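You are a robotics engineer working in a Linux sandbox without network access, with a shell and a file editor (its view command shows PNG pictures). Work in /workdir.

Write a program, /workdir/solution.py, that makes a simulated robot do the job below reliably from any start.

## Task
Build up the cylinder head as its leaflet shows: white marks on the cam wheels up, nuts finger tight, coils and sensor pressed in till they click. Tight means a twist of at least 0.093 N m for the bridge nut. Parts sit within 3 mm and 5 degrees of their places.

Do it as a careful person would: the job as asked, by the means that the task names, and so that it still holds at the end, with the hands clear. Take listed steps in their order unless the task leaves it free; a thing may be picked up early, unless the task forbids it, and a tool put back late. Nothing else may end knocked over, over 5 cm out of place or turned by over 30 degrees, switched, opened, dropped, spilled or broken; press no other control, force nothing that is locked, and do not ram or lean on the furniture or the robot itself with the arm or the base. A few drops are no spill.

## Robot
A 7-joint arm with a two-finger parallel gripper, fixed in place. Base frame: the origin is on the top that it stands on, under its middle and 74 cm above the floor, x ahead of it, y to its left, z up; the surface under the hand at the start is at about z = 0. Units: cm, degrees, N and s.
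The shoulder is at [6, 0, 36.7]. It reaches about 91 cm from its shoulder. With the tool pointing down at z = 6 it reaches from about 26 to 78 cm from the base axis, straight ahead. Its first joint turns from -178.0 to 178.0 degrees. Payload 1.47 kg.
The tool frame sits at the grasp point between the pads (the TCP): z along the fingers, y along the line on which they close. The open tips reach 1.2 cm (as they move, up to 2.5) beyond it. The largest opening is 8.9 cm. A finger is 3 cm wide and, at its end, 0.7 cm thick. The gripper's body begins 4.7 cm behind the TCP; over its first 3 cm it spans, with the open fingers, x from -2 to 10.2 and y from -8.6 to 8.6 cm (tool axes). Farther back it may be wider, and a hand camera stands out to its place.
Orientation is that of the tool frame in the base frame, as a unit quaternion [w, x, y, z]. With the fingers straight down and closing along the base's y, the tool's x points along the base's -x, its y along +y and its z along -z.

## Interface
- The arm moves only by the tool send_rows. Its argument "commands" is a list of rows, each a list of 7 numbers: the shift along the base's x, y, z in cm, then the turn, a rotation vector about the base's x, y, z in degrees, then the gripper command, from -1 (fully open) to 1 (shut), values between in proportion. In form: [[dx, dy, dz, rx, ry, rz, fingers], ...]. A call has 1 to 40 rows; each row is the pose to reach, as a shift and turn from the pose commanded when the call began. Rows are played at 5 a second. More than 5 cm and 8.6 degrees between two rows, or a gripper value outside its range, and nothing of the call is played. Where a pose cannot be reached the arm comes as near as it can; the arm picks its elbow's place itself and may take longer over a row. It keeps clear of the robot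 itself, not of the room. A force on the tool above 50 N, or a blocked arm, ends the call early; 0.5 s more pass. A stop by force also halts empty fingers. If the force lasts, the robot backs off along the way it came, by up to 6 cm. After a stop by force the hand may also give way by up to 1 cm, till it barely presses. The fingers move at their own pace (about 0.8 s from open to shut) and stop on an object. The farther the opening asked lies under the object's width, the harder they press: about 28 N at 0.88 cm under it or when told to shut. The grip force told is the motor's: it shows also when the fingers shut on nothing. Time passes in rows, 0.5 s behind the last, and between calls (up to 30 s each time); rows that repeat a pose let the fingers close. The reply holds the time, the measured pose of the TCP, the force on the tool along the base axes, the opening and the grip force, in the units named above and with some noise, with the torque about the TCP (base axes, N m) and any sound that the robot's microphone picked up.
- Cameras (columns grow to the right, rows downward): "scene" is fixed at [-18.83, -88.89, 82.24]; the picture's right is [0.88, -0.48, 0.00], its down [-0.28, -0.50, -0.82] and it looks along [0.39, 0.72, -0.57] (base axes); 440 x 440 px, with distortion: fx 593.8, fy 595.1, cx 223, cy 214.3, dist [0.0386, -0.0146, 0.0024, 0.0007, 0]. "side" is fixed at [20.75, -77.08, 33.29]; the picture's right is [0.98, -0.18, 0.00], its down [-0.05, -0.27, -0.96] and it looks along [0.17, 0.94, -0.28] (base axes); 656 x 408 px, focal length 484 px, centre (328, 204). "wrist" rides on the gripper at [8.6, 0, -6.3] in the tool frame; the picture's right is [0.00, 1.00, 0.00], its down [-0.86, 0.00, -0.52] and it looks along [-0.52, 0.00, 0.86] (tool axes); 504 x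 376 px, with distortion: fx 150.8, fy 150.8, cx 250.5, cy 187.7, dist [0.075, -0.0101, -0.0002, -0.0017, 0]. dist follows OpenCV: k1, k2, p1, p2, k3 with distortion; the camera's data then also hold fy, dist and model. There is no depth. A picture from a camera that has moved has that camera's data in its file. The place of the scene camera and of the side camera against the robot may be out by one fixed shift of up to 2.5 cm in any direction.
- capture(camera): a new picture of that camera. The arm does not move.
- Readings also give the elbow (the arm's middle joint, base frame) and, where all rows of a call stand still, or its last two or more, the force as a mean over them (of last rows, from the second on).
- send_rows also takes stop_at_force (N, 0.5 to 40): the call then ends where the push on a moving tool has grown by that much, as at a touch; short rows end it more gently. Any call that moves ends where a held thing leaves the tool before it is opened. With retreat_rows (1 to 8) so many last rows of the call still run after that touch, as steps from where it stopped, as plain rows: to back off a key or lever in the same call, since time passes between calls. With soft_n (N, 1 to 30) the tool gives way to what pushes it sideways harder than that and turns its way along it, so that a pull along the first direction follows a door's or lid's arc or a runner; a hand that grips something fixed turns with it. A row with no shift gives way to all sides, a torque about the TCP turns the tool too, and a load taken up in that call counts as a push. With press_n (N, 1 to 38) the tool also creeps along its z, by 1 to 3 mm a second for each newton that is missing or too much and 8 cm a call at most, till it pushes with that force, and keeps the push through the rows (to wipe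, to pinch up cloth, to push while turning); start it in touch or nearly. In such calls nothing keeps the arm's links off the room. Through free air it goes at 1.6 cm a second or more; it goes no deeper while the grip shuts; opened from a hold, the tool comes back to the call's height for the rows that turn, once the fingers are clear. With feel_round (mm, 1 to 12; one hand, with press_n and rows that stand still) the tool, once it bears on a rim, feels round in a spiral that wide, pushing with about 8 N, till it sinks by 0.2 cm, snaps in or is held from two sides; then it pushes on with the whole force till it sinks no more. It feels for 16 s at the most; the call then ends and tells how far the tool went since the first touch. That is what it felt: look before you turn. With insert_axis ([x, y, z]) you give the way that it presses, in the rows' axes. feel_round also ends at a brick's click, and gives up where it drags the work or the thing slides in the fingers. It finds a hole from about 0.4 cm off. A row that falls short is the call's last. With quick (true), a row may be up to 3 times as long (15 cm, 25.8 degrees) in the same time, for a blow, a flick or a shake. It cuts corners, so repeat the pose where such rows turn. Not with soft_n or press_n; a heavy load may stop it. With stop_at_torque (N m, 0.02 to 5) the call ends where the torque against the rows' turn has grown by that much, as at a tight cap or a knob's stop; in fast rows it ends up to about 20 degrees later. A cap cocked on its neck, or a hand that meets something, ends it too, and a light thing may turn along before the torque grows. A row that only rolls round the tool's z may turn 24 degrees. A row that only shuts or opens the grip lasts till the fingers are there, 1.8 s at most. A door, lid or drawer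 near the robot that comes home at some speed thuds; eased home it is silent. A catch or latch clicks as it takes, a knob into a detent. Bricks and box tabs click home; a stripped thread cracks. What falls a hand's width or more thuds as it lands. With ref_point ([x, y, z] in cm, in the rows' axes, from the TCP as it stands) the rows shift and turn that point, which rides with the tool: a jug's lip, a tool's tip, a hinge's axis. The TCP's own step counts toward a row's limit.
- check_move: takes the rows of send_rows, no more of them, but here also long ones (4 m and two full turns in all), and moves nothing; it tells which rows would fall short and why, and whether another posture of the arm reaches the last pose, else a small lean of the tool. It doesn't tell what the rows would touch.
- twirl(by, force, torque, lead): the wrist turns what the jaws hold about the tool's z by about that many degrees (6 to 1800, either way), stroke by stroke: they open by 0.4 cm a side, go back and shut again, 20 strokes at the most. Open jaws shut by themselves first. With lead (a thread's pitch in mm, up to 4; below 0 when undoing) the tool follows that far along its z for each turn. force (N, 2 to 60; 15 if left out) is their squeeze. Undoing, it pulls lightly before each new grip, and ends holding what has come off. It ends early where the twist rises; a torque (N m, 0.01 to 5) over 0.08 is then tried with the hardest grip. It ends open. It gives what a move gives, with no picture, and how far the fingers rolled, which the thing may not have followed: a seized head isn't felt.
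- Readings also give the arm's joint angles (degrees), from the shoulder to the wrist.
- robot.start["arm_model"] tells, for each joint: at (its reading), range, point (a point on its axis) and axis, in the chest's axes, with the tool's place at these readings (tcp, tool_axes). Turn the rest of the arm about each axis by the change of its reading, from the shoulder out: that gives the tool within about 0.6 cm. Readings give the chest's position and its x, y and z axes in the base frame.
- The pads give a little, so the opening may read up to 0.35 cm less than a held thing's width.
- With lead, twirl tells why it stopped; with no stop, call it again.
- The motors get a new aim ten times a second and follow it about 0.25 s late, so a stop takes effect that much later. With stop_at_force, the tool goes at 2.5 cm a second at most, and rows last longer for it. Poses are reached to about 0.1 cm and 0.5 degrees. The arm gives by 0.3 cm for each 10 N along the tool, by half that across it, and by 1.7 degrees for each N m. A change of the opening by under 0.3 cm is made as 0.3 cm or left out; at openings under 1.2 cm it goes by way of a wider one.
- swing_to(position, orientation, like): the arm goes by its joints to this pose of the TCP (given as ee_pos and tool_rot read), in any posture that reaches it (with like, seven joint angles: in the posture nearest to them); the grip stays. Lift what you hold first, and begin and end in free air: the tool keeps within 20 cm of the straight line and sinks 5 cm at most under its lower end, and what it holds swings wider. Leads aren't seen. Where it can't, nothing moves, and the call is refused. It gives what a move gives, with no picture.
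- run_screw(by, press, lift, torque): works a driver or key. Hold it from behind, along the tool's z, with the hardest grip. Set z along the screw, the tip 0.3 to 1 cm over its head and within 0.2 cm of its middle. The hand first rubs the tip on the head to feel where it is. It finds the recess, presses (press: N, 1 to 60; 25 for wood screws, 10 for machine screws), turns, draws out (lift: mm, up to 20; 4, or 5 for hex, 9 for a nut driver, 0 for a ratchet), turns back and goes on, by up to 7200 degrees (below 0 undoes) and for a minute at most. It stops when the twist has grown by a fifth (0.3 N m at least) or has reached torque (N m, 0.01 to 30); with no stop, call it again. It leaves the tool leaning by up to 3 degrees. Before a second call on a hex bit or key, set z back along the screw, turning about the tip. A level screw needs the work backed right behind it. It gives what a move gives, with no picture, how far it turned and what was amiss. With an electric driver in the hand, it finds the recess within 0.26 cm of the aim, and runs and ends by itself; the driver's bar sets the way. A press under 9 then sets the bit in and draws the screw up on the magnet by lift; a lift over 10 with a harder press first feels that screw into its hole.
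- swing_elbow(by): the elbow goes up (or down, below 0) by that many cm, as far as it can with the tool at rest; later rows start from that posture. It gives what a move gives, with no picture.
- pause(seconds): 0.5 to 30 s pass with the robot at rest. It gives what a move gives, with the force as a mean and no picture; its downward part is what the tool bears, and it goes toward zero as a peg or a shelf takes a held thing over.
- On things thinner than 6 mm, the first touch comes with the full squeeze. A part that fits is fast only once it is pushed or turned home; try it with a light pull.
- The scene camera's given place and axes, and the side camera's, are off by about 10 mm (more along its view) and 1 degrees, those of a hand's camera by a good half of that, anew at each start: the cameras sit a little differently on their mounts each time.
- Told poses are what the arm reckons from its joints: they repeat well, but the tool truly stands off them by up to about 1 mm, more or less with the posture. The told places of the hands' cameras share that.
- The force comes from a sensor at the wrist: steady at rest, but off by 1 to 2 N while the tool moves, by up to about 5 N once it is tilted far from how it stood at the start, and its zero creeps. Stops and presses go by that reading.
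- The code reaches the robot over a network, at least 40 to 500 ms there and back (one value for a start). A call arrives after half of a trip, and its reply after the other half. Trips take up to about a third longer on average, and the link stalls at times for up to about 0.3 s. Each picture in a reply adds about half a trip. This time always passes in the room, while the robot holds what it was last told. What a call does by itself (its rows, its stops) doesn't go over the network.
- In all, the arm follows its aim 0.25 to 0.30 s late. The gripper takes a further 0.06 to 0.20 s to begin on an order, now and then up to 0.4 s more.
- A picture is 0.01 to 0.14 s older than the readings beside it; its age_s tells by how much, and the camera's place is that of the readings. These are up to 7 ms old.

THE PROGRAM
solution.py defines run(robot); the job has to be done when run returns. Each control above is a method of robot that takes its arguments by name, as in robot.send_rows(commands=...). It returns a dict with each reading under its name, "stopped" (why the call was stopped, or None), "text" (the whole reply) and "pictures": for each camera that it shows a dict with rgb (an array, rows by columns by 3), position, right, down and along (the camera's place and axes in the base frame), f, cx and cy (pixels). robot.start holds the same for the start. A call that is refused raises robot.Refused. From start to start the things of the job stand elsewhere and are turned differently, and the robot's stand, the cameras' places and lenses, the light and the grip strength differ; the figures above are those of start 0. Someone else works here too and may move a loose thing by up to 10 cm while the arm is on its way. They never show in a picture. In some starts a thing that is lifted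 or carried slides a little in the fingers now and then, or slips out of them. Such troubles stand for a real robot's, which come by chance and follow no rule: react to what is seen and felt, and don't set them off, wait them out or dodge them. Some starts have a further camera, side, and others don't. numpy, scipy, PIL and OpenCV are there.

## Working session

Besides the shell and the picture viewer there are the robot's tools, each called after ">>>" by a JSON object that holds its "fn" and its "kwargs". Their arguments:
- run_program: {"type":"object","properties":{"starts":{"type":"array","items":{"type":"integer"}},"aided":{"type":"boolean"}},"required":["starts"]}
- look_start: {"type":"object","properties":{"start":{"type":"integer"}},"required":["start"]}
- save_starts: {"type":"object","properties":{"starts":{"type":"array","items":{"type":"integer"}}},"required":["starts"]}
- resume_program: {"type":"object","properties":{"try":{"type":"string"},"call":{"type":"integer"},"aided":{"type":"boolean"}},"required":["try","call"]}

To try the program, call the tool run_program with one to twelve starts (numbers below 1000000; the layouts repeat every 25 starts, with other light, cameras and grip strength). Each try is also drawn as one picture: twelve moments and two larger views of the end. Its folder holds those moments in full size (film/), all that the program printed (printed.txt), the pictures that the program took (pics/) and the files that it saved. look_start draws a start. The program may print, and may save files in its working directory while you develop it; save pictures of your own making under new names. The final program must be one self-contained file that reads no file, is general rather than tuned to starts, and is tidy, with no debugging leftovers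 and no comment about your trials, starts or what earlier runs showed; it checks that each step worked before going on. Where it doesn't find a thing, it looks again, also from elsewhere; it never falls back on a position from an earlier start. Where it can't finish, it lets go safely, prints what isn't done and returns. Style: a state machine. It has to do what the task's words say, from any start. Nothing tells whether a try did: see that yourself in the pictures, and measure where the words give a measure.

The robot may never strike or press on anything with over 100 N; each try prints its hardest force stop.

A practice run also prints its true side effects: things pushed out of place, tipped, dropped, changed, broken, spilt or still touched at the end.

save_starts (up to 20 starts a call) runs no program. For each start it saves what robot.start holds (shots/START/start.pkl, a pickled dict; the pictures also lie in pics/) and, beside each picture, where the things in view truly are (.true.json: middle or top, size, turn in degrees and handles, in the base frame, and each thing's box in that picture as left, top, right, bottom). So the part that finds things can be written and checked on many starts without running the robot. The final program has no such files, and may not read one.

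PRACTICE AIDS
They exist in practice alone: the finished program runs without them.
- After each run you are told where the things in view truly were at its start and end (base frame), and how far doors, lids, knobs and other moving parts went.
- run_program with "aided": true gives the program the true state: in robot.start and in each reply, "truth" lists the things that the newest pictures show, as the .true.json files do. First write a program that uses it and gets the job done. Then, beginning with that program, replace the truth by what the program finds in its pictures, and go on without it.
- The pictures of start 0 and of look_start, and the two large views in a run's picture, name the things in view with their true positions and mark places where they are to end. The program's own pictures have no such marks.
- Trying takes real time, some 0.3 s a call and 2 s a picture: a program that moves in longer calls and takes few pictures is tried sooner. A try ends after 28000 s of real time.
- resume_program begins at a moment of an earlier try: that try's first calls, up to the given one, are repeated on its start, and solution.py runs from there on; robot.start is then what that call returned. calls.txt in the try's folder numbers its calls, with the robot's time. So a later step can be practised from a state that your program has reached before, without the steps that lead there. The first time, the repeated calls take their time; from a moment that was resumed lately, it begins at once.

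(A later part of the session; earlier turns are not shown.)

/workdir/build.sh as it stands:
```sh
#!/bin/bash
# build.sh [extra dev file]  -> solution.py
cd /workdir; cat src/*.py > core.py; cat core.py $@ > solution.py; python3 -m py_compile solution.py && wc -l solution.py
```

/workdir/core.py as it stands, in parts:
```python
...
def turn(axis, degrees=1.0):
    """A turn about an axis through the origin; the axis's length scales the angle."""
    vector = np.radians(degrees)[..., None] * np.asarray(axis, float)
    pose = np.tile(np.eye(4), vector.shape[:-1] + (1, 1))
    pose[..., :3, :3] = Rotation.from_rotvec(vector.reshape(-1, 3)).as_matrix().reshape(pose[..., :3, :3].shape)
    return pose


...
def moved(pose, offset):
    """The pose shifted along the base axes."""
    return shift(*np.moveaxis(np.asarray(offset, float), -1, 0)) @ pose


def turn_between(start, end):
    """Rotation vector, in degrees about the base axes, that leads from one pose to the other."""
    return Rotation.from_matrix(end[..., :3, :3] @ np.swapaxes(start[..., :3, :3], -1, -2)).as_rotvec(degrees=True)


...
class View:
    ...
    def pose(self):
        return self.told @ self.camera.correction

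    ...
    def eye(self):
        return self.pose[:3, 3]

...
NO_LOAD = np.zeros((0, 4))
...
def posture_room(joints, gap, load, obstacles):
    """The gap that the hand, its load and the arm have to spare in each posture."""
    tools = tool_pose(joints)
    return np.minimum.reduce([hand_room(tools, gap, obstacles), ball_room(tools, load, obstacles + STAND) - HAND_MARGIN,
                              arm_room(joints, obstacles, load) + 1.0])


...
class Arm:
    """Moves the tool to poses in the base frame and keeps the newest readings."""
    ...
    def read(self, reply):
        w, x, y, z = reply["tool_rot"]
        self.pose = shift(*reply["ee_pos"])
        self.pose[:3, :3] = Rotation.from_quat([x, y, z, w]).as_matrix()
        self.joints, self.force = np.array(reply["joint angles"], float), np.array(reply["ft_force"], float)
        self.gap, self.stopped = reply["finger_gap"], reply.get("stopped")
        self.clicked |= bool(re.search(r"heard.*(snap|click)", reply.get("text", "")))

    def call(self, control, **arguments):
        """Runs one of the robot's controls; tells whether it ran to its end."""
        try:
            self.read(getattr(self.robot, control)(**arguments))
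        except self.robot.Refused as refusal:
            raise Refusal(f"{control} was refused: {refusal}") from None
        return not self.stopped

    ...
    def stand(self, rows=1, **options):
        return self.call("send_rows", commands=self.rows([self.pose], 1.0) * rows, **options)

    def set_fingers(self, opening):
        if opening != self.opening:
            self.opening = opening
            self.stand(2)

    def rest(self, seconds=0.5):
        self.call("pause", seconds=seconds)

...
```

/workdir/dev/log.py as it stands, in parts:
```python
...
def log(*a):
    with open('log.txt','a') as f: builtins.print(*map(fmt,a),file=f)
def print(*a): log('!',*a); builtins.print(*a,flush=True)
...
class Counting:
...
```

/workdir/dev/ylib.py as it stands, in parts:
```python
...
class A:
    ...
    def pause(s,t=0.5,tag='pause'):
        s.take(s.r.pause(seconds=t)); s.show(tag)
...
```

```bash
cd /workdir/runs; ls | tail -3; awk '/plan 10 /{f=1} f' 023_start50/log.txt | cut -c1-220 | grep -v '^  hand\|^CARRY\|^PICK\|^CHOOSE\|confirm\|  head' | head -150
```

```text
022_start0
023_start50
023_start51
  plan 10 bridge [15.48 38.2 1.07]  0.74 w 2.00 lean 0 0
  shut 1.99 2.00 [0.02 0.06 0.06] [0.20 0.50 0.30]
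INSERT #768 t1282 cpu46 m213
  lowered True 2.84 [-0.10 0.80 -1.00] 1.99
  pressed {} 2.71 [-0.05 0.00] [-3.80 -2.10 6.20] None
  pressed {'feel_round': 5} 0.01 [-0.10 -0.18] [-0.30 0.60 1.00] stopped in row 6: it sank and bears again, or is held from two sides; the commanded pose is now the measured one
CHECK #786 t1312 cpu46 m213
  check 1 0.86 [0.03 -0.01 0.07] 0.00 T[0.01 -0.06 0.03]t0
  check 2 0.73 [-0.01 -0.04 0.03] 0.00 T[0.01 -0.06 0.03]t0
READ_MARKS #805 t1342 cpu46 m213
  mark in 0.37 0.88 tilt1
  mark ex 0.19 0.86 tilt0
  plan 11 bridge [16.16 50.4 1.07]  1.19 w 2.00 lean 0 0
  shut 1.99 2.00 [-0.02 0.03 -0.01] [-0.10 0.40 0.70]
INSERT #840 t1396 cpu47 m213
  lowered True 2.74 [-0.60 0.80 -0.40] 1.99
  pressed {} 1.85 [-0.06 0.02] [-1.20 2.00 -0.50] None
  pressed {'feel_round': 5} -0.15 [-0.19 0.15] [-2.10 -8.20 9.60] None
CHECK #858 t1439 cpu48 m213
  check 1 0.78 [0.01 0.03 0.14] 0.00 T[0.02 0.24 0.03]t0
  check 2 0.74 [-0.01 0.00 0.01] 0.00 T[0.02 0.24 0.03]t0
READ_MARKS #877 t1473 cpu48 m213
  mark in 1.57 0.86 tilt2
  mark ex 0.59 0.87 tilt0
TURN_CAM #886 t1488 cpu48 m213
  mark in 2.19 0.74 tilt2
  wheel 6.28 [-0.50 0.40 0.50] 0.00
READ_MARKS #905 t1516 cpu48 m213
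  mark in 0.44 0.84 tilt1
  mark ex 0.71 0.83 tilt0
  plan 12 nut [44.3 19.39 0.68]  1.15 w 1.40 lean 0 0
  shut 1.48 1.40 [-0.01 0.02 -0.07] [-0.80 0.00 0.50]
INSERT #940 t1571 cpu49 m213
  lowered True 0.15 [-1.20 0.00 0.20] 1.48
START_NUT #953 t1588 cpu49 m213
  thread True -0.06 -0.06 [-1.30 -0.20 -0.20] 1.44
TIGHTEN #958 t1596 cpu49 m213
  twirl -0.20 -11.90 2.22 None fingers rolled: 720.0
  twirl -0.53 -12.80 2.11 None fingers rolled: 720.0
  twirl -0.79 43.30 2.11 the twist at the wrist rose to the torque asked for fingers rolled: 634.0
CHECK #964 t1747 cpu49 m213
  check 1 0.62 [-0.06 -0.02 0.16] 0.00 T[0.04 -0.06 0.03]t0
  check 2 0.64 [0.07 0.05 0.10] 0.00 T[0.04 -0.06 0.03]t0
READ_MARKS #983 t1780 cpu49 m213
  mark in 1.08 0.87 tilt2
  mark ex -1.14 0.84 tilt2
  plan 13 nut [51.7 -6.07 0.68]  1.16 w 1.40 lean 0 0
  shut 1.48 1.40 [0.03 -0.03 0.02] [-0.80 -0.20 -0.10]
INSERT #1018 t1837 cpu50 m213
  lowered True 0.23 [-0.80 -0.20 0.20] 1.48
START_NUT #1031 t1854 cpu50 m213
  thread True -0.04 -0.04 [-1.00 -0.10 0.30] 1.44
TIGHTEN #1036 t1861 cpu50 m213
  twirl -0.35 138.10 2.22 None fingers rolled: 720.0
  twirl -0.67 140.40 2.11 None fingers rolled: 720.0
  twirl -0.96 22.40 2.11 the twist at the wrist rose to the torque asked for fingers rolled: 651.0
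CHECK #1042 t2011 cpu50 m213
  check 1 0.77 [-0.00 0.03 0.00] 0.00 T[-0.01 0.15 0.03]t0
  check 2 0.74 [0.04 0.00 0.06] 0.00 T[-0.01 0.15 0.03]t0
READ_MARKS #1061 t2045 cpu50 m213
  mark in 1.31 0.87 tilt2
  mark ex -2.44 0.85 tilt3
TURN_CAM #1070 t2061 cpu51 m213
  mark ex -3.16 0.81 tilt3
  wheel 6.28 [-1.00 -0.10 0.30] 0.00
READ_MARKS #1089 t2088 cpu51 m213
  mark in 1.18 0.88 tilt2
  mark ex 0.07 0.82 tilt0
  plan 14 nut [50.5 -16.67 0.68]  1.41 w 1.40 lean 0 0
  shut 1.48 1.40 [0.03 -0.03 0.00] [-0.90 -0.10 0.20]
INSERT #1126 t2148 cpu51 m213
  lowered True 0.20 [-0.70 -0.30 0.10] 1.48
START_NUT #1139 t2165 cpu52 m213
  thread True -0.07 -0.07 [0.10 -0.20 0.40] 1.44
TIGHTEN #1144 t2173 cpu52 m213
  twirl -0.33 82.50 2.22 None fingers rolled: 720.0
  twirl -0.67 83.00 2.11 None fingers rolled: 720.0
  twirl -0.90 17.70 2.11 the twist at the wrist rose to the torque asked for fingers rolled: 633.0
CHECK #1150 t2328 cpu52 m213
  check 1 0.71 [0.02 0.04 0.00] 0.00 T[-0.02 -0.05 0.03]t0
  check 2 0.51 [0.01 0.02 0.01] 0.00 T[-0.02 -0.05 0.03]t0
READ_MARKS #1170 t2363 cpu52 m213
  mark in 1.69 0.86 tilt2
  mark ex -0.63 0.86 tilt1
TURN_CAM #1178 t2377 cpu52 m213
  mark in 2.04 0.74 tilt2
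  wheel 6.28 [-0.20 -0.60 0.50] 0.00
READ_MARKS #1197 t2405 cpu52 m213
  mark in 0.18 0.89 tilt1
  mark ex -0.61 0.83 tilt1
  plan 15 nut [14.58 -23.9 0.68]  2.80 w 1.40 lean 0 0
  shut 1.33 1.40 [-0.03 0.02 0.01] [0.00 -0.30 0.40]
    refused swing_to it found no way there; nothing moved
    refused swing_to it found no way there; nothing moved
    refused swing_to it found no way there; nothing moved
INSERT #1242 t2478 cpu53 m213
  lowered True 0.39 [-0.60 -0.10 1.10] 1.29
START_NUT #1255 t2494 cpu53 m213
  thread True -0.03 -0.03 [-0.60 -0.30 0.00] 1.29
TIGHTEN #1260 t2502 cpu53 m213
  twirl -0.11 174.50 1.48 the arm has no room for the strokes fingers rolled: 212.0
  twirl -0.12 174.50 1.48 the arm has no room for the strokes fingers rolled: 2.0
  twirl -0.12 174.50 1.48 the arm has no room for the strokes fingers rolled: 2.0
  twirl -0.13 174.50 1.48 the arm has no room for the strokes fingers rolled: 2.0
  twirl -0.14 174.50 1.48 the arm has no room for the strokes fingers rolled: 2.0
  twirl -0.14 174.50 1.48 the arm has no room for the strokes fingers rolled: 2.0
  twirl -0.14 174.50 1.48 the arm has no room for the strokes fingers rolled: 2.0
CHECK #1270 t2717 cpu54 m213
  check 1 0.65 [-0.03 -0.01 0.79] 0.00 T[13.25 0.14 0.03]t0
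  check 2 0.71 [-0.01 0.01 0.72] 0.00 T[13.25 0.14 0.03]t0
FINISH #1290 t2752 cpu54 m213
! Not done: a nut is not tight; not fitted: coil, coil, sensor
```

```bash
cd /workdir/runs; awk '/plan 12 /{f=1} f' 023_start51/log.txt | cut -c1-220 | grep -v '^  hand\|^CARRY\|^PICK\|^CHOOSE\|confirm\|  head' | head -120; grep -n 'twirl' 023_start50/calls.txt | tail -9 | cut -c1-300; for s in 50 51; do grep -c . 023_start$s/log.txt; grep 'mark\|wheel' 023_start$s/log.txt | head -8; done
```

```text
  plan 12 nut [44.2 -19.68 0.68]  1.74 w 1.40 lean 0 0
  shut 1.49 1.40 [-0.09 0.03 -0.08] [-0.50 0.10 1.10]
INSERT #1107 t1704 cpu59 m209
  lowered True 0.14 [0.00 0.50 0.30] 1.49
START_NUT #1120 t1720 cpu59 m209
  thread True -0.07 -0.07 [0.10 -0.20 0.90] 1.45
TIGHTEN #1125 t1727 cpu59 m209
  twirl -0.23 140.30 2.24 None fingers rolled: 720.0
  twirl -0.35 140.40 2.11 None fingers rolled: 720.0
  twirl -0.64 29.60 2.11 the twist at the wrist rose to the torque asked for fingers rolled: 653.0
CHECK #1131 t1875 cpu59 m209
  check 1 0.78 [-0.07 -0.08 0.23] 0.00 T[-0.02 -0.16 0.03]t0
  check 2 0.60 [0.04 -0.08 0.00] 0.00 T[-0.02 -0.16 0.03]t0
READ_MARKS #1152 t1907 cpu59 m209
  mark in -0.02 0.87 tilt0
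  mark ex -0.70 0.79 tilt2
  plan 13 nut [43.4 -12.19 0.68]  1.14 w 1.40 lean 0 0
  shut 1.45 1.40 [0.03 -0.01 0.02] [-0.40 0.50 0.80]
INSERT #1187 t1957 cpu60 m209
  lowered True 0.32 [-0.50 0.10 0.60] 1.52
START_NUT #1200 t1971 cpu60 m209
  thread False -0.07 0.52 [-0.40 0.30 0.80] 1.49
  thread False -0.05 0.49 [-0.50 0.50 0.60] 1.49
  thread False -0.05 0.46 [-0.70 0.30 0.40] 1.49
  thread False -0.06 0.41 [-0.50 0.30 0.60] 1.49
  thread True -0.15 -0.15 [-0.40 0.10 1.00] 1.32
TIGHTEN #1249 t2045 cpu60 m209
  twirl -0.26 88.60 2.11 None fingers rolled: 720.0
  twirl -0.42 88.20 2.11 None fingers rolled: 720.0
  twirl -0.70 -5.30 2.11 the twist at the wrist rose to the torque asked for fingers rolled: 678.0
CHECK #1255 t2195 cpu60 m209
  check 1 0.77 [-0.05 -0.01 0.20] 0.00 T[-0.15 -0.07 0.03]t0
  check 2 0.63 [0.08 0.03 0.05] 0.00 T[-0.15 -0.07 0.03]t0
READ_MARKS #1275 t2230 cpu60 m209
  mark in 0.45 0.86 tilt1
  mark ex -1.13 0.78 tilt2
  plan 14 nut [46.9 -48.4 0.68]  1.24 w 1.40 lean 0 0
  shut 1.32 1.40 [0.03 0.00 0.03] [-0.70 0.50 1.10]
INSERT #1314 t2290 cpu61 m209
  lowered True 0.26 [-0.70 0.80 0.80] 1.29
START_NUT #1327 t2305 cpu61 m209
  thread True -0.04 -0.04 [0.00 0.10 0.90] 1.49
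TIGHTEN #1332 t2312 cpu61 m209
  twirl -0.31 120.70 2.38 None fingers rolled: 720.0
  twirl -0.50 120.60 2.24 None fingers rolled: 720.0
  twirl -0.83 33.90 2.11 the twist at the wrist rose to the torque asked for fingers rolled: 672.0
CHECK #1338 t2460 cpu62 m209
  check 1 0.63 [-0.06 0.06 -0.47] 0.00 T[-0.08 -0.26 0.03]t0
  check 2 0.60 [0.04 0.00 0.03] 0.00 T[-0.08 -0.26 0.03]t0
READ_MARKS #1357 t2490 cpu62 m209
  mark in 0.88 0.90 tilt1
  mark ex -1.30 0.77 tilt2
  plan 15 nut [59.1 -24.1 0.68] STAGE t0 h0.0 4.35 w 1.40 lean 15 15
  shut 1.32 1.40 [0.06 0.02 0.02] [-0.90 0.20 1.00]
SET_DOWN #1396 t2552 cpu63 m209
  down [0.01 -0.05 0.01] stopped in row 12: the force on the tool changed by as much as was asked; the commanded pose now lies on the row's line, as far along as the tool got
  plan 15 nut [6.88 43.7 0.67]  2.85 w 1.40 lean 0 0
  shut 1.45 1.40 [-0.02 0.03 0.11] [-0.80 0.40 1.10]
    refused swing_to it found no way there; nothing moved
    refused swing_to it found no way there; nothing moved
    refused swing_to it found no way there; nothing moved
INSERT #1442 t2622 cpu64 m209
  lowered True 0.25 [-0.70 0.40 0.90] 1.52
START_NUT #1455 t2637 cpu64 m209
  thread False 0.01 0.47 [-0.80 0.30 0.80] 1.49
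  thread False -0.11 0.46 [-0.80 0.30 0.60] 1.49
  thread True -0.14 -0.14 [1.40 -0.90 0.40] 1.32
TIGHTEN #1482 t2677 cpu64 m209
  twirl -0.21 174.00 1.49 the arm has no room for the strokes fingers rolled: 376.0
  twirl -0.22 174.00 1.49 the arm has no room for the strokes fingers rolled: 2.0
  twirl -0.24 174.00 1.49 the arm has no room for the strokes fingers rolled: 2.0
  twirl -0.25 174.00 1.49 the arm has no room for the strokes fingers rolled: 2.0
  twirl -0.26 174.00 1.49 the arm has no room for the strokes fingers rolled: 2.0
  twirl -0.27 174.00 1.49 the arm has no room for the strokes fingers rolled: 2.0
  twirl -0.28 173.90 1.49 the arm has no room for the strokes fingers rolled: 2.0
CHECK #1492 t2909 cpu65 m209
  check 1 0.74 [0.08 0.03 0.68] 0.00 T[13.11 -0.37 0.03]t0
  check 2 0.63 [-0.07 0.02 0.53] 0.00 T[-0.09 0.03 0.63]t0
FINISH #1513 t2944 cpu65 m209
! Not done: a nut is not tight; not fitted: coil, coil, sensor
1146:1146 2269.1 s twirl
1147:1147 2323.4 s twirl
1261:1261 2547.4 s twirl
1262:1262 2574.5 s twirl
1263:1263 2602.0 s twirl
1264:1264 2629.4 s twirl
1265:1265 2656.6 s twirl
1266:1266 2683.8 s twirl
1267:1267 2710.5 s twirl
394
  mark in 0.64 0.73 tilt1
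  mark in 0.12 0.80 tilt1
  mark ex -0.09 0.86 tilt0
  mark in 0.37 0.88 tilt1
  mark ex 0.19 0.86 tilt0
  mark in 1.57 0.86 tilt2
  mark ex 0.59 0.87 tilt0
  mark in 2.19 0.74 tilt2
443
  mark in 2.41 0.76 tilt3
  mark in 2.92 0.66 tilt3
  wheel 6.27 [0.00 -0.20 0.40] 0.00
  mark in -0.03 0.77 tilt0
  mark in -0.40 0.71 tilt0
  mark ex -0.52 0.91 tilt1
  mark in -0.37 0.86 tilt0
  mark ex -0.29 0.79 tilt1
```

```bash
cd /workdir/runs; grep -l 'no room for' */log.txt */printed.txt 2>/dev/null; grep -h 'twirl' */log.txt | grep -v None | cut -c1-150 | awk '{$2="";$3="";$4=""; print}' | sed 's/fingers rolled.*//' | sort | uniq -c; ls 023_start50 | head -30; sed -n 1255,1263p 023_start50/calls.txt
```

```text
023_start50/log.txt
023_start51/log.txt
      1 twirl    -13.90 2.13 the twist at the wrist rose to the torque asked for 
      1 twirl    -14.90 2.32 the twist at the wrist rose to the torque asked for 
      1 twirl    -16.10 2.28 the twist at the wrist rose to the torque asked for 
      1 twirl    -16.80 2.12 the twist at the wrist rose to the torque asked for 
      1 twirl    -29.70 0.00 the grip shut on nothing 
      1 twirl    -40.60 2.13 the twist at the wrist rose to the torque asked for 
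      1 twirl    -40.90 0.00 the grip shut on nothing 
      1 twirl    -63.00 2.13 the twist at the wrist rose to the torque asked for 
      1 twirl    108.40 2.12 the twist at the wrist rose to the torque asked for 
      1 twirl    117.40 2.13 the twist at the wrist rose to the torque asked for 
      1 twirl    124.80 2.13 the twist at the wrist rose to the torque asked for 
      1 twirl    127.50 2.13 the twist at the wrist rose to the torque asked for 
      1 twirl    13.30 2.13 the twist at the wrist rose to the torque asked for 
      1 twirl    13.70 2.12 the twist at the wrist rose to the torque asked for 
      1 twirl    21.20 2.13 the twist at the wrist rose to the torque asked for 
      1 twirl    27.70 2.13 the twist at the wrist rose to the torque asked for 
      1 twirl    30.90 2.12 the twist at the wrist rose to the torque asked for 
      1 twirl    31.10 2.24 the twist at the wrist rose to the torque asked for 
      1 twirl    47.10 2.13 the twist at the wrist rose to the torque asked for 
      1 twirl    54.80 2.12 the twist at the wrist rose to the torque asked for 
      1 twirl    76.20 2.13 the twist at the wrist rose to the torque asked for 
      1 twirl    80.80 2.12 the twist at the wrist rose to the torque asked for 
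      1 twirl    96.70 2.12 the twist at the wrist rose to the torque asked for 
     14 twirl    the arm has no room for the strokes 
      6 twirl    the twist at the wrist rose to the torque asked for 
calls.txt
check1061.pkl
check1170.pkl
check1290.pkl
check154.pkl
check216.pkl
check284.pkl
check347.pkl
check413.pkl
check475.pkl
check538.pkl
check601.pkl
check664.pkl
check733.pkl
check805.pkl
check877.pkl
check983.pkl
film
film.png
hand1011.pkl
hand1016.pkl
hand1020.pkl
hand1024.pkl
hand108.pkl
hand1118.pkl
hand1123.pkl
hand1128.pkl
hand113.pkl
hand1132.pkl
hand118.pkl
1255 2494.4 s send_rows
1256 2496.1 s send_rows
1257 2498.7 s send_rows
1258 2499.8 s send_rows
1259 2501.1 s send_rows
1260 2502.2 s send_rows
1261 2547.4 s twirl
1262 2574.5 s twirl
1263 2602.0 s twirl
```

View /workdir/runs/023_start50/film.png

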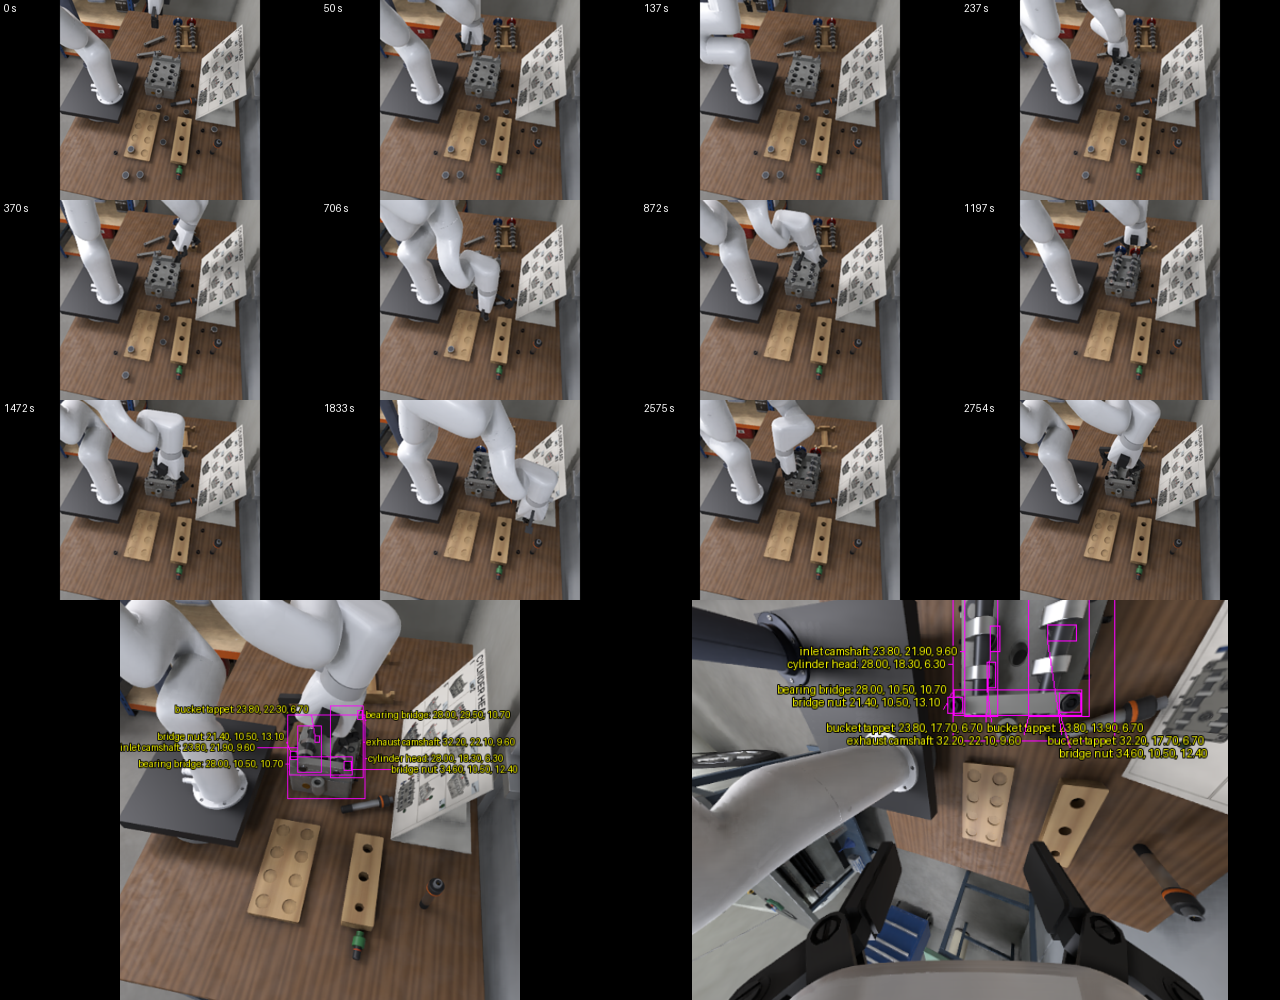

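```bash
cd /workdir; cat > dev/x_nut.py <<'E'


def run(robot):
    robot=Counting(robot); robot.start=dict(robot.r.pause(seconds=.5)); robot.start['pictures']=robot.r.capture(camera='wrist')['pictures']
    arm=Arm(robot); arm.opening=0.0
    print(arm.joints, arm.pose[:3,3].round(2), arm.gap)
    for sign in (1,-1):
        rows=[[0,0,0,0,0,-sign*20.0*k,1] for k in range(1,14)]
        print(sign, robot.r.check_move(commands=rows)['text'][:700])
    for a in range(-200,201,20):
        q=arm.joints.copy(); q[6]+=a
        print(a, round(q[6]), posture_room(q[None],2.2,NO_LOAD,[]).round(1), end='; ')
    print()
    for k in range(3):
        r=robot.twirl(by=60,lead=1.25,torque=.125); arm.read(r); print(arm.joints,arm.pose[:3,3].round(2),arm.gap,r['time_s'],arm.stopped,[l for l in r['text'].split('\n') if 'rolled' in l])
E
./build.sh dev/log.py dev/x_nut.py
```

```text
2658 solution.py
```

>>> {"fn": "resume_program", "kwargs": {"try": "023_start50", "call": 1260}}

```text
start 50: the program crashed; ended at 2504 s after 4 calls; force stops 0; side effects: head nut is still touched; picture: runs/024_start50/film.png
truly, at the start (base frame, cm): cylinder head middle [28.0, 18.3, 6.3], turned -90.0 degrees; bucket tappet middle [42.9, 1.4, 1.3], turned 63.0 degrees; bucket tappet middle [27.9, -31.1, 1.3], turned 45.0 degrees; bucket tappet middle [21.5, -22.0, 2.3], turned 42.0 degrees; bucket tappet middle [34.5, -15.9, 1.3], turned -17.0 degrees; bucket tappet middle [33.8, -4.0, 1.3], turned -166.0 degrees; bucket tappet middle [29.0, 1.7, 1.3], turned 43.0 degrees; bucket tappet middle [22.1, -32.4, 1.3], turned -42.0 degrees; bucket tappet middle [56.7, -5.3, 1.3], turned 19.0 degrees; inlet camshaft middle [30.5, 57.1, 4.0], turned -81.0 degrees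; exhaust camshaft middle [39.6, 58.6, 4.0], turned -81.0 degrees; bearing bridge middle [16.1, 50.4, 1.1], turned 133.0 degrees; bearing bridge middle [15.5, 38.2, 1.1], turned -67.0 degrees; bridge nut middle [44.3, 19.4, 0.7], turned -124.0 degrees; bridge nut middle [50.5, -16.6, 0.7], turned -129.0 degrees; bridge nut middle [51.7, -6.0, 0.7], turned -33.0 degrees
truly, at the end (base frame, cm): cylinder head middle [28.0, 18.3, 6.3], turned -90.0 degrees; bucket tappet middle [32.2, 26.1, 6.7], turned -113.0 degrees; bucket tappet middle [23.8, 26.1, 6.7], turned -154.0 degrees; bucket tappet middle [23.8, 13.9, 6.7], turned -173.0 degrees; bucket tappet middle [23.8, 17.7, 6.7], turned 66.0 degrees; bucket tappet middle [32.2, 17.7, 6.7], turned -39.0 degrees; bucket tappet middle [32.2, 13.9, 6.7], turned -137.0 degrees; bucket tappet middle [23.8, 22.3, 6.7], turned 119.0 degrees; bucket tappet middle [32.2, 22.3, 6.7], turned 126.0 degrees; inlet camshaft middle [23.8, 21.9, 9.6], turned -90.0 degrees; exhaust camshaft middle [32.2, 22.1, 9.6], turned -90.0 degrees; bearing bridge middle [28.0, 10.5, 10.7], turned 90.0 degrees; bearing bridge middle [28.0, 29.5, 10.7], turned -89.0 degrees; bridge nut middle [34.6, 29.5, 12.4], turned -120.0 degrees; bridge nut middle [34.6, 10.5, 12.4], turned 145.0 degrees; bridge nut middle [21.4, 10.5, 13.1], turned 49.0 degrees
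[ 71.   -6.  -34.2 156.  172.7 -29.2 123.2] [21.4  10.2  15.46] 1.48
1 would fall short: row 3, 4, 5, 6, 7, 8, 9, 10, 11, 12 (row 3: joint 5, 7 at its end (1 is at the shoulder); short by 0.2 cm and 4.0 degrees; another posture of the arm reaches the last pose)
-1 every row is in reach
Traceback (most recent call last):
  File "solution.py", line 2655, in run
    print(a, round(q[6]), posture_room(q[None],2.2,NO_LOAD,[]).round(1), end='; ')
    ~~~~~^^^^^^^^^^^^^^^^^^^^^^^^^^^^^^^^^^^^^^^^^^^^^^^^^^^^^^^^^^^^^^^^^^^^^^^^^
TypeError: print() got an unexpected keyword argument 'end'
```

```bash
cd /workdir; cat > dev/x_nut.py <<'E'


def run(robot):
    robot=Counting(robot); robot.start=dict(robot.r.pause(seconds=.5)); robot.start['pictures']=robot.r.capture(camera='wrist')['pictures']
    arm=Arm(robot); arm.opening=0.0
    print(arm.joints, arm.pose[:3,3].round(2), arm.gap)
    out=[]
    for a in range(-200,61,20):
        q=arm.joints.copy(); q[6]+=a
        out.append((round(q[6]), round(float(posture_room(q[None],2.2,NO_LOAD,[])[0]),1)))
    print(out)
    for k in range(5):
        arm.opening=2.6; arm.stand(1)
        arm.call('send_rows',commands=arm.rows([arm.pose@turn(Z,70-arm.joints[6])],1.0,23.0))
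        print('back',arm.joints,arm.pose[:3,3].round(2),robot.t,arm.stopped)
        r=robot.twirl(by=[60,90,90,180,360][k],lead=1.25,torque=.125); arm.read(r); print(arm.joints,arm.pose[:3,3].round(2),arm.gap,r['time_s'],arm.stopped,[l for l in r['text'].split('\n') if 'rolled' in l])
E
./build.sh dev/log.py dev/x_nut.py
```

```text
2659 solution.py
```

>>> {"fn": "resume_program", "kwargs": {"try": "023_start50", "call": 1260}}

```text
start 50: the program ran to its end; ended at 2617 s after 17 calls; force stops 0; side effects: head nut is still touched; picture: runs/025_start50/film.png
truly, at the start (base frame, cm): cylinder head middle [28.0, 18.3, 6.3], turned -90.0 degrees; bucket tappet middle [42.9, 1.4, 1.3], turned 63.0 degrees; bucket tappet middle [27.9, -31.1, 1.3], turned 45.0 degrees; bucket tappet middle [21.5, -22.0, 2.3], turned 42.0 degrees; bucket tappet middle [34.5, -15.9, 1.3], turned -17.0 degrees; bucket tappet middle [33.8, -4.0, 1.3], turned -166.0 degrees; bucket tappet middle [29.0, 1.7, 1.3], turned 43.0 degrees; bucket tappet middle [22.1, -32.4, 1.3], turned -42.0 degrees; bucket tappet middle [56.7, -5.3, 1.3], turned 19.0 degrees; inlet camshaft middle [30.5, 57.1, 4.0], turned -81.0 degrees; exhaust camshaft middle [39.6, 58.6, 4.0], turned -81.0 degrees; bearing bridge middle [16.1, 50.4, 1.1], turned 133.0 degrees; bearing bridge middle [15.5, 38.2, 1.1], turned -67.0 degrees; bridge nut middle [44.3, 19.4, 0.7], turned -124.0 degrees; bridge nut middle [50.5, -16.6, 0.7], turned -129.0 degrees; bridge nut middle [51.7, -6.0, 0.7], turned -33.0 degrees
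truly, at the end (base frame, cm): cylinder head middle [28.0, 18.3, 6.3], turned -90.0 degrees; bucket tappet middle [23.8, 26.1, 6.7], turned -154.0 degrees; bucket tappet middle [23.8, 13.9, 6.7], turned -173.0 degrees; bucket tappet middle [23.8, 17.7, 6.7], turned 66.0 degrees; bucket tappet middle [32.2, 17.7, 6.7], turned -39.0 degrees; bucket tappet middle [32.2, 13.9, 6.7], turned -137.0 degrees; bucket tappet middle [23.8, 22.3, 6.7], turned 119.0 degrees; inlet camshaft middle [23.8, 21.9, 9.6], turned -90.0 degrees; exhaust camshaft middle [32.2, 22.1, 9.6], turned -90.0 degrees; bearing bridge middle [28.0, 10.5, 10.7], turned 90.0 degrees; bearing bridge middle [28.0, 29.5, 10.7], turned -89.0 degrees; bridge nut middle [21.4, 29.5, 12.4], turned 43.0 degrees; bridge nut middle [34.6, 29.5, 12.4], turned -120.0 degrees; bridge nut middle [34.6, 10.5, 12.4], turned 145.0 degrees; bridge nut middle [21.4, 10.5, 13.0], turned -31.0 degrees; ignition coil middle [56.5, -15.6, 6.8], turned 88.0 degrees
[ 71.   -6.  -34.2 156.  172.7 -29.2 123.2] [21.4  10.2  15.46] 1.48
[(-77, 4.4), (-57, 4.7), (-37, 4.1), (-17, 1.2), (3, -0.3), (23, -0.0), (43, 2.1), (63, 4.7), (83, 4.6), (103, 4.4), (123, 4.7), (143, 4.8), (163, 5.3), (183, 4.8)]
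back [ 78.   -6.3 -40.6 156.  171.5 -28.9  71.5] [21.44 10.31 15.33] 2506.4 None
[ 66.1  -5.9 -28.8 156.3 173.2 -28.8 130. ] [21.34 10.3  15.4 ] 2.22 2513.2 None ['fingers rolled: 60.0']
back [ 73.4  -5.9 -35.3 156.1 171.8 -29.1  71.8] [21.34 10.3  15.39] 2516.3 None
[ 63.9  -5.  -26.9 155.8 174.5 -28.9  98.7] [21.32 10.47 15.31] 2.11 2530.0 None ['fingers rolled: 90.0']
back [ 66.9  -5.4 -29.5 156.  173.7 -28.7  70.8] [21.3  10.47 15.29] 2532.6 None
[ 61.6  -4.7 -26.5 155.6 176.5 -29.1 174.4] [21.35 10.39 15.34] 1.48 2560.0 the arm has no room for the strokes ['fingers rolled: 63.0']
back [ 82.3  -5.8 -45.8 155.5 172.6 -29.4  74.6] [21.36 10.37 15.32] 2563.6 None
[ 67.2  -5.1 -32.2 155.7 175.8 -28.9 130.6] [21.38 10.39 15.3 ] 2.42 2579.2 None ['fingers rolled: 180.0']
back [ 73.8  -5.4 -37.3 155.8 173.8 -29.   72.8] [21.33 10.4  15.29] 2582.3 None
[ 63.1  -5.3 -28.6 156.2 176.4 -28.3 174.4] [21.35 10.38 15.2 ] 1.44 2617.0 the arm has no room for the strokes ['fingers rolled: 65.0']
```

```bash
cd /workdir; cat > dev/x_nut.py <<'E'


def run(robot):
    robot=Counting(robot); robot.start=dict(robot.r.pause(seconds=.5)); robot.start['pictures']=robot.r.capture(camera='wrist')['pictures']
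    arm=Arm(robot); arm.opening=0.0
    A=np.array([21.4,10.36,13.0])
    def orbit(angle,drop=0,step=8.0,**kw):
        n=int(np.ceil(abs(angle)/step)); stops=[moved(turn(-Z,angle*k/n)@moved(arm.pose,-A),A-drop*k/n*Z) for k in range(1,n+1)]
        return arm.call('send_rows',commands=arm.rows(stops,1.0,8.5),**kw)
    def load():
        arm.rest(); tq=np.array(robot.last['torque']); return np.r_[arm.force, tq[2], tq[2]+np.cross(arm.pose[:3,3]-A,arm.force)[2]/100]
    def show(a): return ' '.join(f'{x:.1f}' for x in a[:3])+' | '+' '.join(f'{x:.3f}' for x in a[3:])
    arm.set_fingers(2.4); orbit(50-arm.joints[6]); tight=0
    for k in range(26):
        free=load(); arm.set_fingers(0.0); a=load(); g=arm.gap; p0=arm.pose
        orbit(120,.0417,stop_at_torque=.125); st=arm.stopped; q=arm.joints; b=load(); turned=-turn_between(p0,arm.pose)[2]
        log(k,show(a-free),'->',show(b-free),g,arm.gap,turned,q[[0,4,6]],arm.pose[:3,3],A[:2],robot.t,(st or '')[:40])
        if st:
            for j in range(8):
                orbit(4,0); b=load(); log('   more',show(b-free),arm.gap,-turn_between(p0,arm.pose)[2])
                if abs(b[4]-free[4])>.22: break
            turned=-turn_between(p0,arm.pose)[2]; tight+=1
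        R=turn(-Z,turned)[:2,:2]
        if turned>50: A[:2]+=np.linalg.solve(np.eye(2)-R,(b-a)[:2]*0.015)
        arm.set_fingers(2.4); orbit(-turned)
        if tight>1: break
    print(open('log.txt').read())
E
./build.sh dev/log.py dev/x_nut.py
```

```text
2670 solution.py
```

>>> {"fn": "resume_program", "kwargs": {"try": "023_start50", "call": 1260}}

```text
start 50: the program ran to its end; ended at 2855 s after 175 calls; force stops 0; side effects: none; picture: runs/026_start50/film.png
truly, at the start (base frame, cm): cylinder head middle [28.0, 18.3, 6.3], turned -90.0 degrees; bucket tappet middle [42.9, 1.4, 1.3], turned 63.0 degrees; bucket tappet middle [27.9, -31.1, 1.3], turned 45.0 degrees; bucket tappet middle [21.5, -22.0, 2.3], turned 42.0 degrees; bucket tappet middle [34.5, -15.9, 1.3], turned -17.0 degrees; bucket tappet middle [33.8, -4.0, 1.3], turned -166.0 degrees; bucket tappet middle [29.0, 1.7, 1.3], turned 43.0 degrees; bucket tappet middle [22.1, -32.4, 1.3], turned -42.0 degrees; bucket tappet middle [56.7, -5.3, 1.3], turned 19.0 degrees; inlet camshaft middle [30.5, 57.1, 4.0], turned -81.0 degrees; exhaust camshaft middle [39.6, 58.6, 4.0], turned -81.0 degrees; bearing bridge middle [16.1, 50.4, 1.1], turned 133.0 degrees; bearing bridge middle [15.5, 38.2, 1.1], turned -67.0 degrees; bridge nut middle [44.3, 19.4, 0.7], turned -124.0 degrees; bridge nut middle [50.5, -16.6, 0.7], turned -129.0 degrees; bridge nut middle [51.7, -6.0, 0.7], turned -33.0 degrees
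truly, at the end (base frame, cm): cylinder head middle [28.0, 18.3, 6.3], turned -90.0 degrees; bucket tappet middle [32.2, 26.1, 6.7], turned -113.0 degrees; bucket tappet middle [23.8, 26.1, 6.7], turned -154.0 degrees; bucket tappet middle [23.8, 13.9, 6.7], turned -173.0 degrees; bucket tappet middle [23.8, 17.7, 6.7], turned 66.0 degrees; bucket tappet middle [32.2, 17.7, 6.7], turned -39.0 degrees; bucket tappet middle [23.8, 22.3, 6.7], turned 119.0 degrees; bucket tappet middle [32.2, 22.3, 6.7], turned 126.0 degrees; inlet camshaft middle [23.8, 21.9, 9.6], turned -90.0 degrees; exhaust camshaft middle [32.2, 22.1, 9.6], turned -90.0 degrees; bearing bridge middle [28.0, 10.5, 10.7], turned 90.0 degrees; bearing bridge middle [28.0, 29.5, 10.7], turned -89.0 degrees; bridge nut middle [21.4, 29.5, 12.4], turned 43.0 degrees; bridge nut middle [34.6, 29.5, 12.4], turned -120.0 degrees; bridge nut middle [34.6, 10.5, 12.4], turned 145.0 degrees; bridge nut middle [21.4, 10.5, 12.4], turned 91.0 degrees
64.6] [21.2 10.17 14.94] [21.4 10.39] 2657.10 
10 -0.4 2.5 0.2 | 0.000 0.007 -> -2.8 3.8 0.0 | 0.010 -0.004 1.29 1.29 120.22 [56.9 176.2 165.1] [21.2 10.17 14.95] [21.4 10.41] 2672.70 
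11 0.2 0.1 0.2 | -0.010 -0.010 -> 0.1 0.7 0.2 | -0.020 -0.023 1.33 1.29 119.94 [58.2 176.1 165.3] [21.2 10.17 14.87] [21.3 10.43] 2688.60 
12 0.5 -2.6 0.3 | 0.010 0.003 -> -0.5 -2.7 0.9 | -0.010 -0.009 1.29 1.29 120.19 [59.5 176.3 165.3] [21.2 10.22 14.80] [21.3 10.44] 2703.70 
13 0.3 -2.7 0.1 | 0.010 0.003 -> 1.0 -4.1 0.6 | -0.020 -0.013 1.33 1.29 120.41 [60.2 176.0 165.8] [21.2 10.23 14.78] [21.3 10.44] 2719.20 
14 -0.5 4.1 0.0 | -0.010 -0.000 -> 0.5 3.4 -0.1 | 0.010 0.006 1.33 1.29 119.65 [60.1 175.9 164.9] [21.2 10.20 14.72] [21.3 10.43] 2734.40 
15 0.7 -4.5 0.9 | 0.020 0.004 -> 1.1 -3.5 0.6 | 0.000 0.008 1.29 1.29 120.05 [60.3 175.9 165.4] [21.2 10.18 14.69] [21.3 10.42] 2749.70 
16 -0.4 2.5 -0.1 | -0.010 -0.004 -> 3.0 1.0 -0.4 | 0.000 0.004 1.29 1.29 120.04 [59.0 176.1 165.1] [21.2 10.21 14.68] [21.3 10.42] 2765.10 
    stopped send_rows 125 stopped in row 7: the torque grew by the amount asked; the commanded pose is now the measured one [21.6 10.08 14.65] 1.33
17 -0.5 2.6 0.1 | -0.020 -0.011 -> 1.9 -0.3 0.1 | 0.010 0.015 1.29 1.33 43.84 [69.5 174.5 90.2] [21.6 10.08 14.65] [21.4 10.40] 2779.00 stopped in row 7: the torque grew by the
   more 0.1 -0.1 0.3 | -0.020 -0.021 1.33 47.53
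   more 0.8 -0.4 0.2 | 0.060 0.061 1.33 51.53
   more 0.6 -1.0 0.1 | 0.060 0.059 1.36 55.38
   more -1.5 0.3 0.7 | 0.250 0.244 1.40 59.29
18 -0.6 -2.3 0.2 | 0.180 0.171 -> 0.3 -0.6 0.0 | 0.100 0.100 1.40 1.40 119.81 [55.5 176.5 164.6] [21.1 10.10 14.60] [21.3 10.39] 2803.10 
19 -0.2 0.5 0.1 | 0.100 0.102 -> 0.4 0.1 -0.2 | 0.190 0.189 1.40 1.40 119.95 [54.3 176.5 164.7] [21.1 10.08 14.58] [21.3 10.40] 2818.60 
    stopped send_rows 154 stopped in row 2: the torque grew by the amount asked; the commanded pose is now the measured one [21.8 10.39 14.59] 1.40
20 0.4 -0.4 0.1 | 0.120 0.118 -> 0.0 0.7 0.1 | 0.250 0.253 1.40 1.40 -0.00 [69.5 176.5 44.3] [21.8 10.39 14.59] [21.3 10.40] 2831.10 stopped in row 2: the torque grew by the
   more -0.5 -0.4 0.8 | 0.020 0.018 1.44 4.02
   more 0.1 0.0 0.4 | 0.150 0.150 1.44 8.17
   more -0.3 -1.2 0.1 | 0.180 0.175 1.48 12.10
   more -0.2 0.2 0.2 | 0.060 0.061 1.48 16.08
   more -0.5 0.6 0.5 | 0.060 0.061 1.48 20.31
   more 0.0 0.1 0.0 | -0.020 -0.020 1.48 24.45
   more -0.5 -0.8 0.4 | 0.020 0.016 1.48 28.15
   more -0.5 -0.7 0.0 | -0.060 -0.064 1.48 32.61
```

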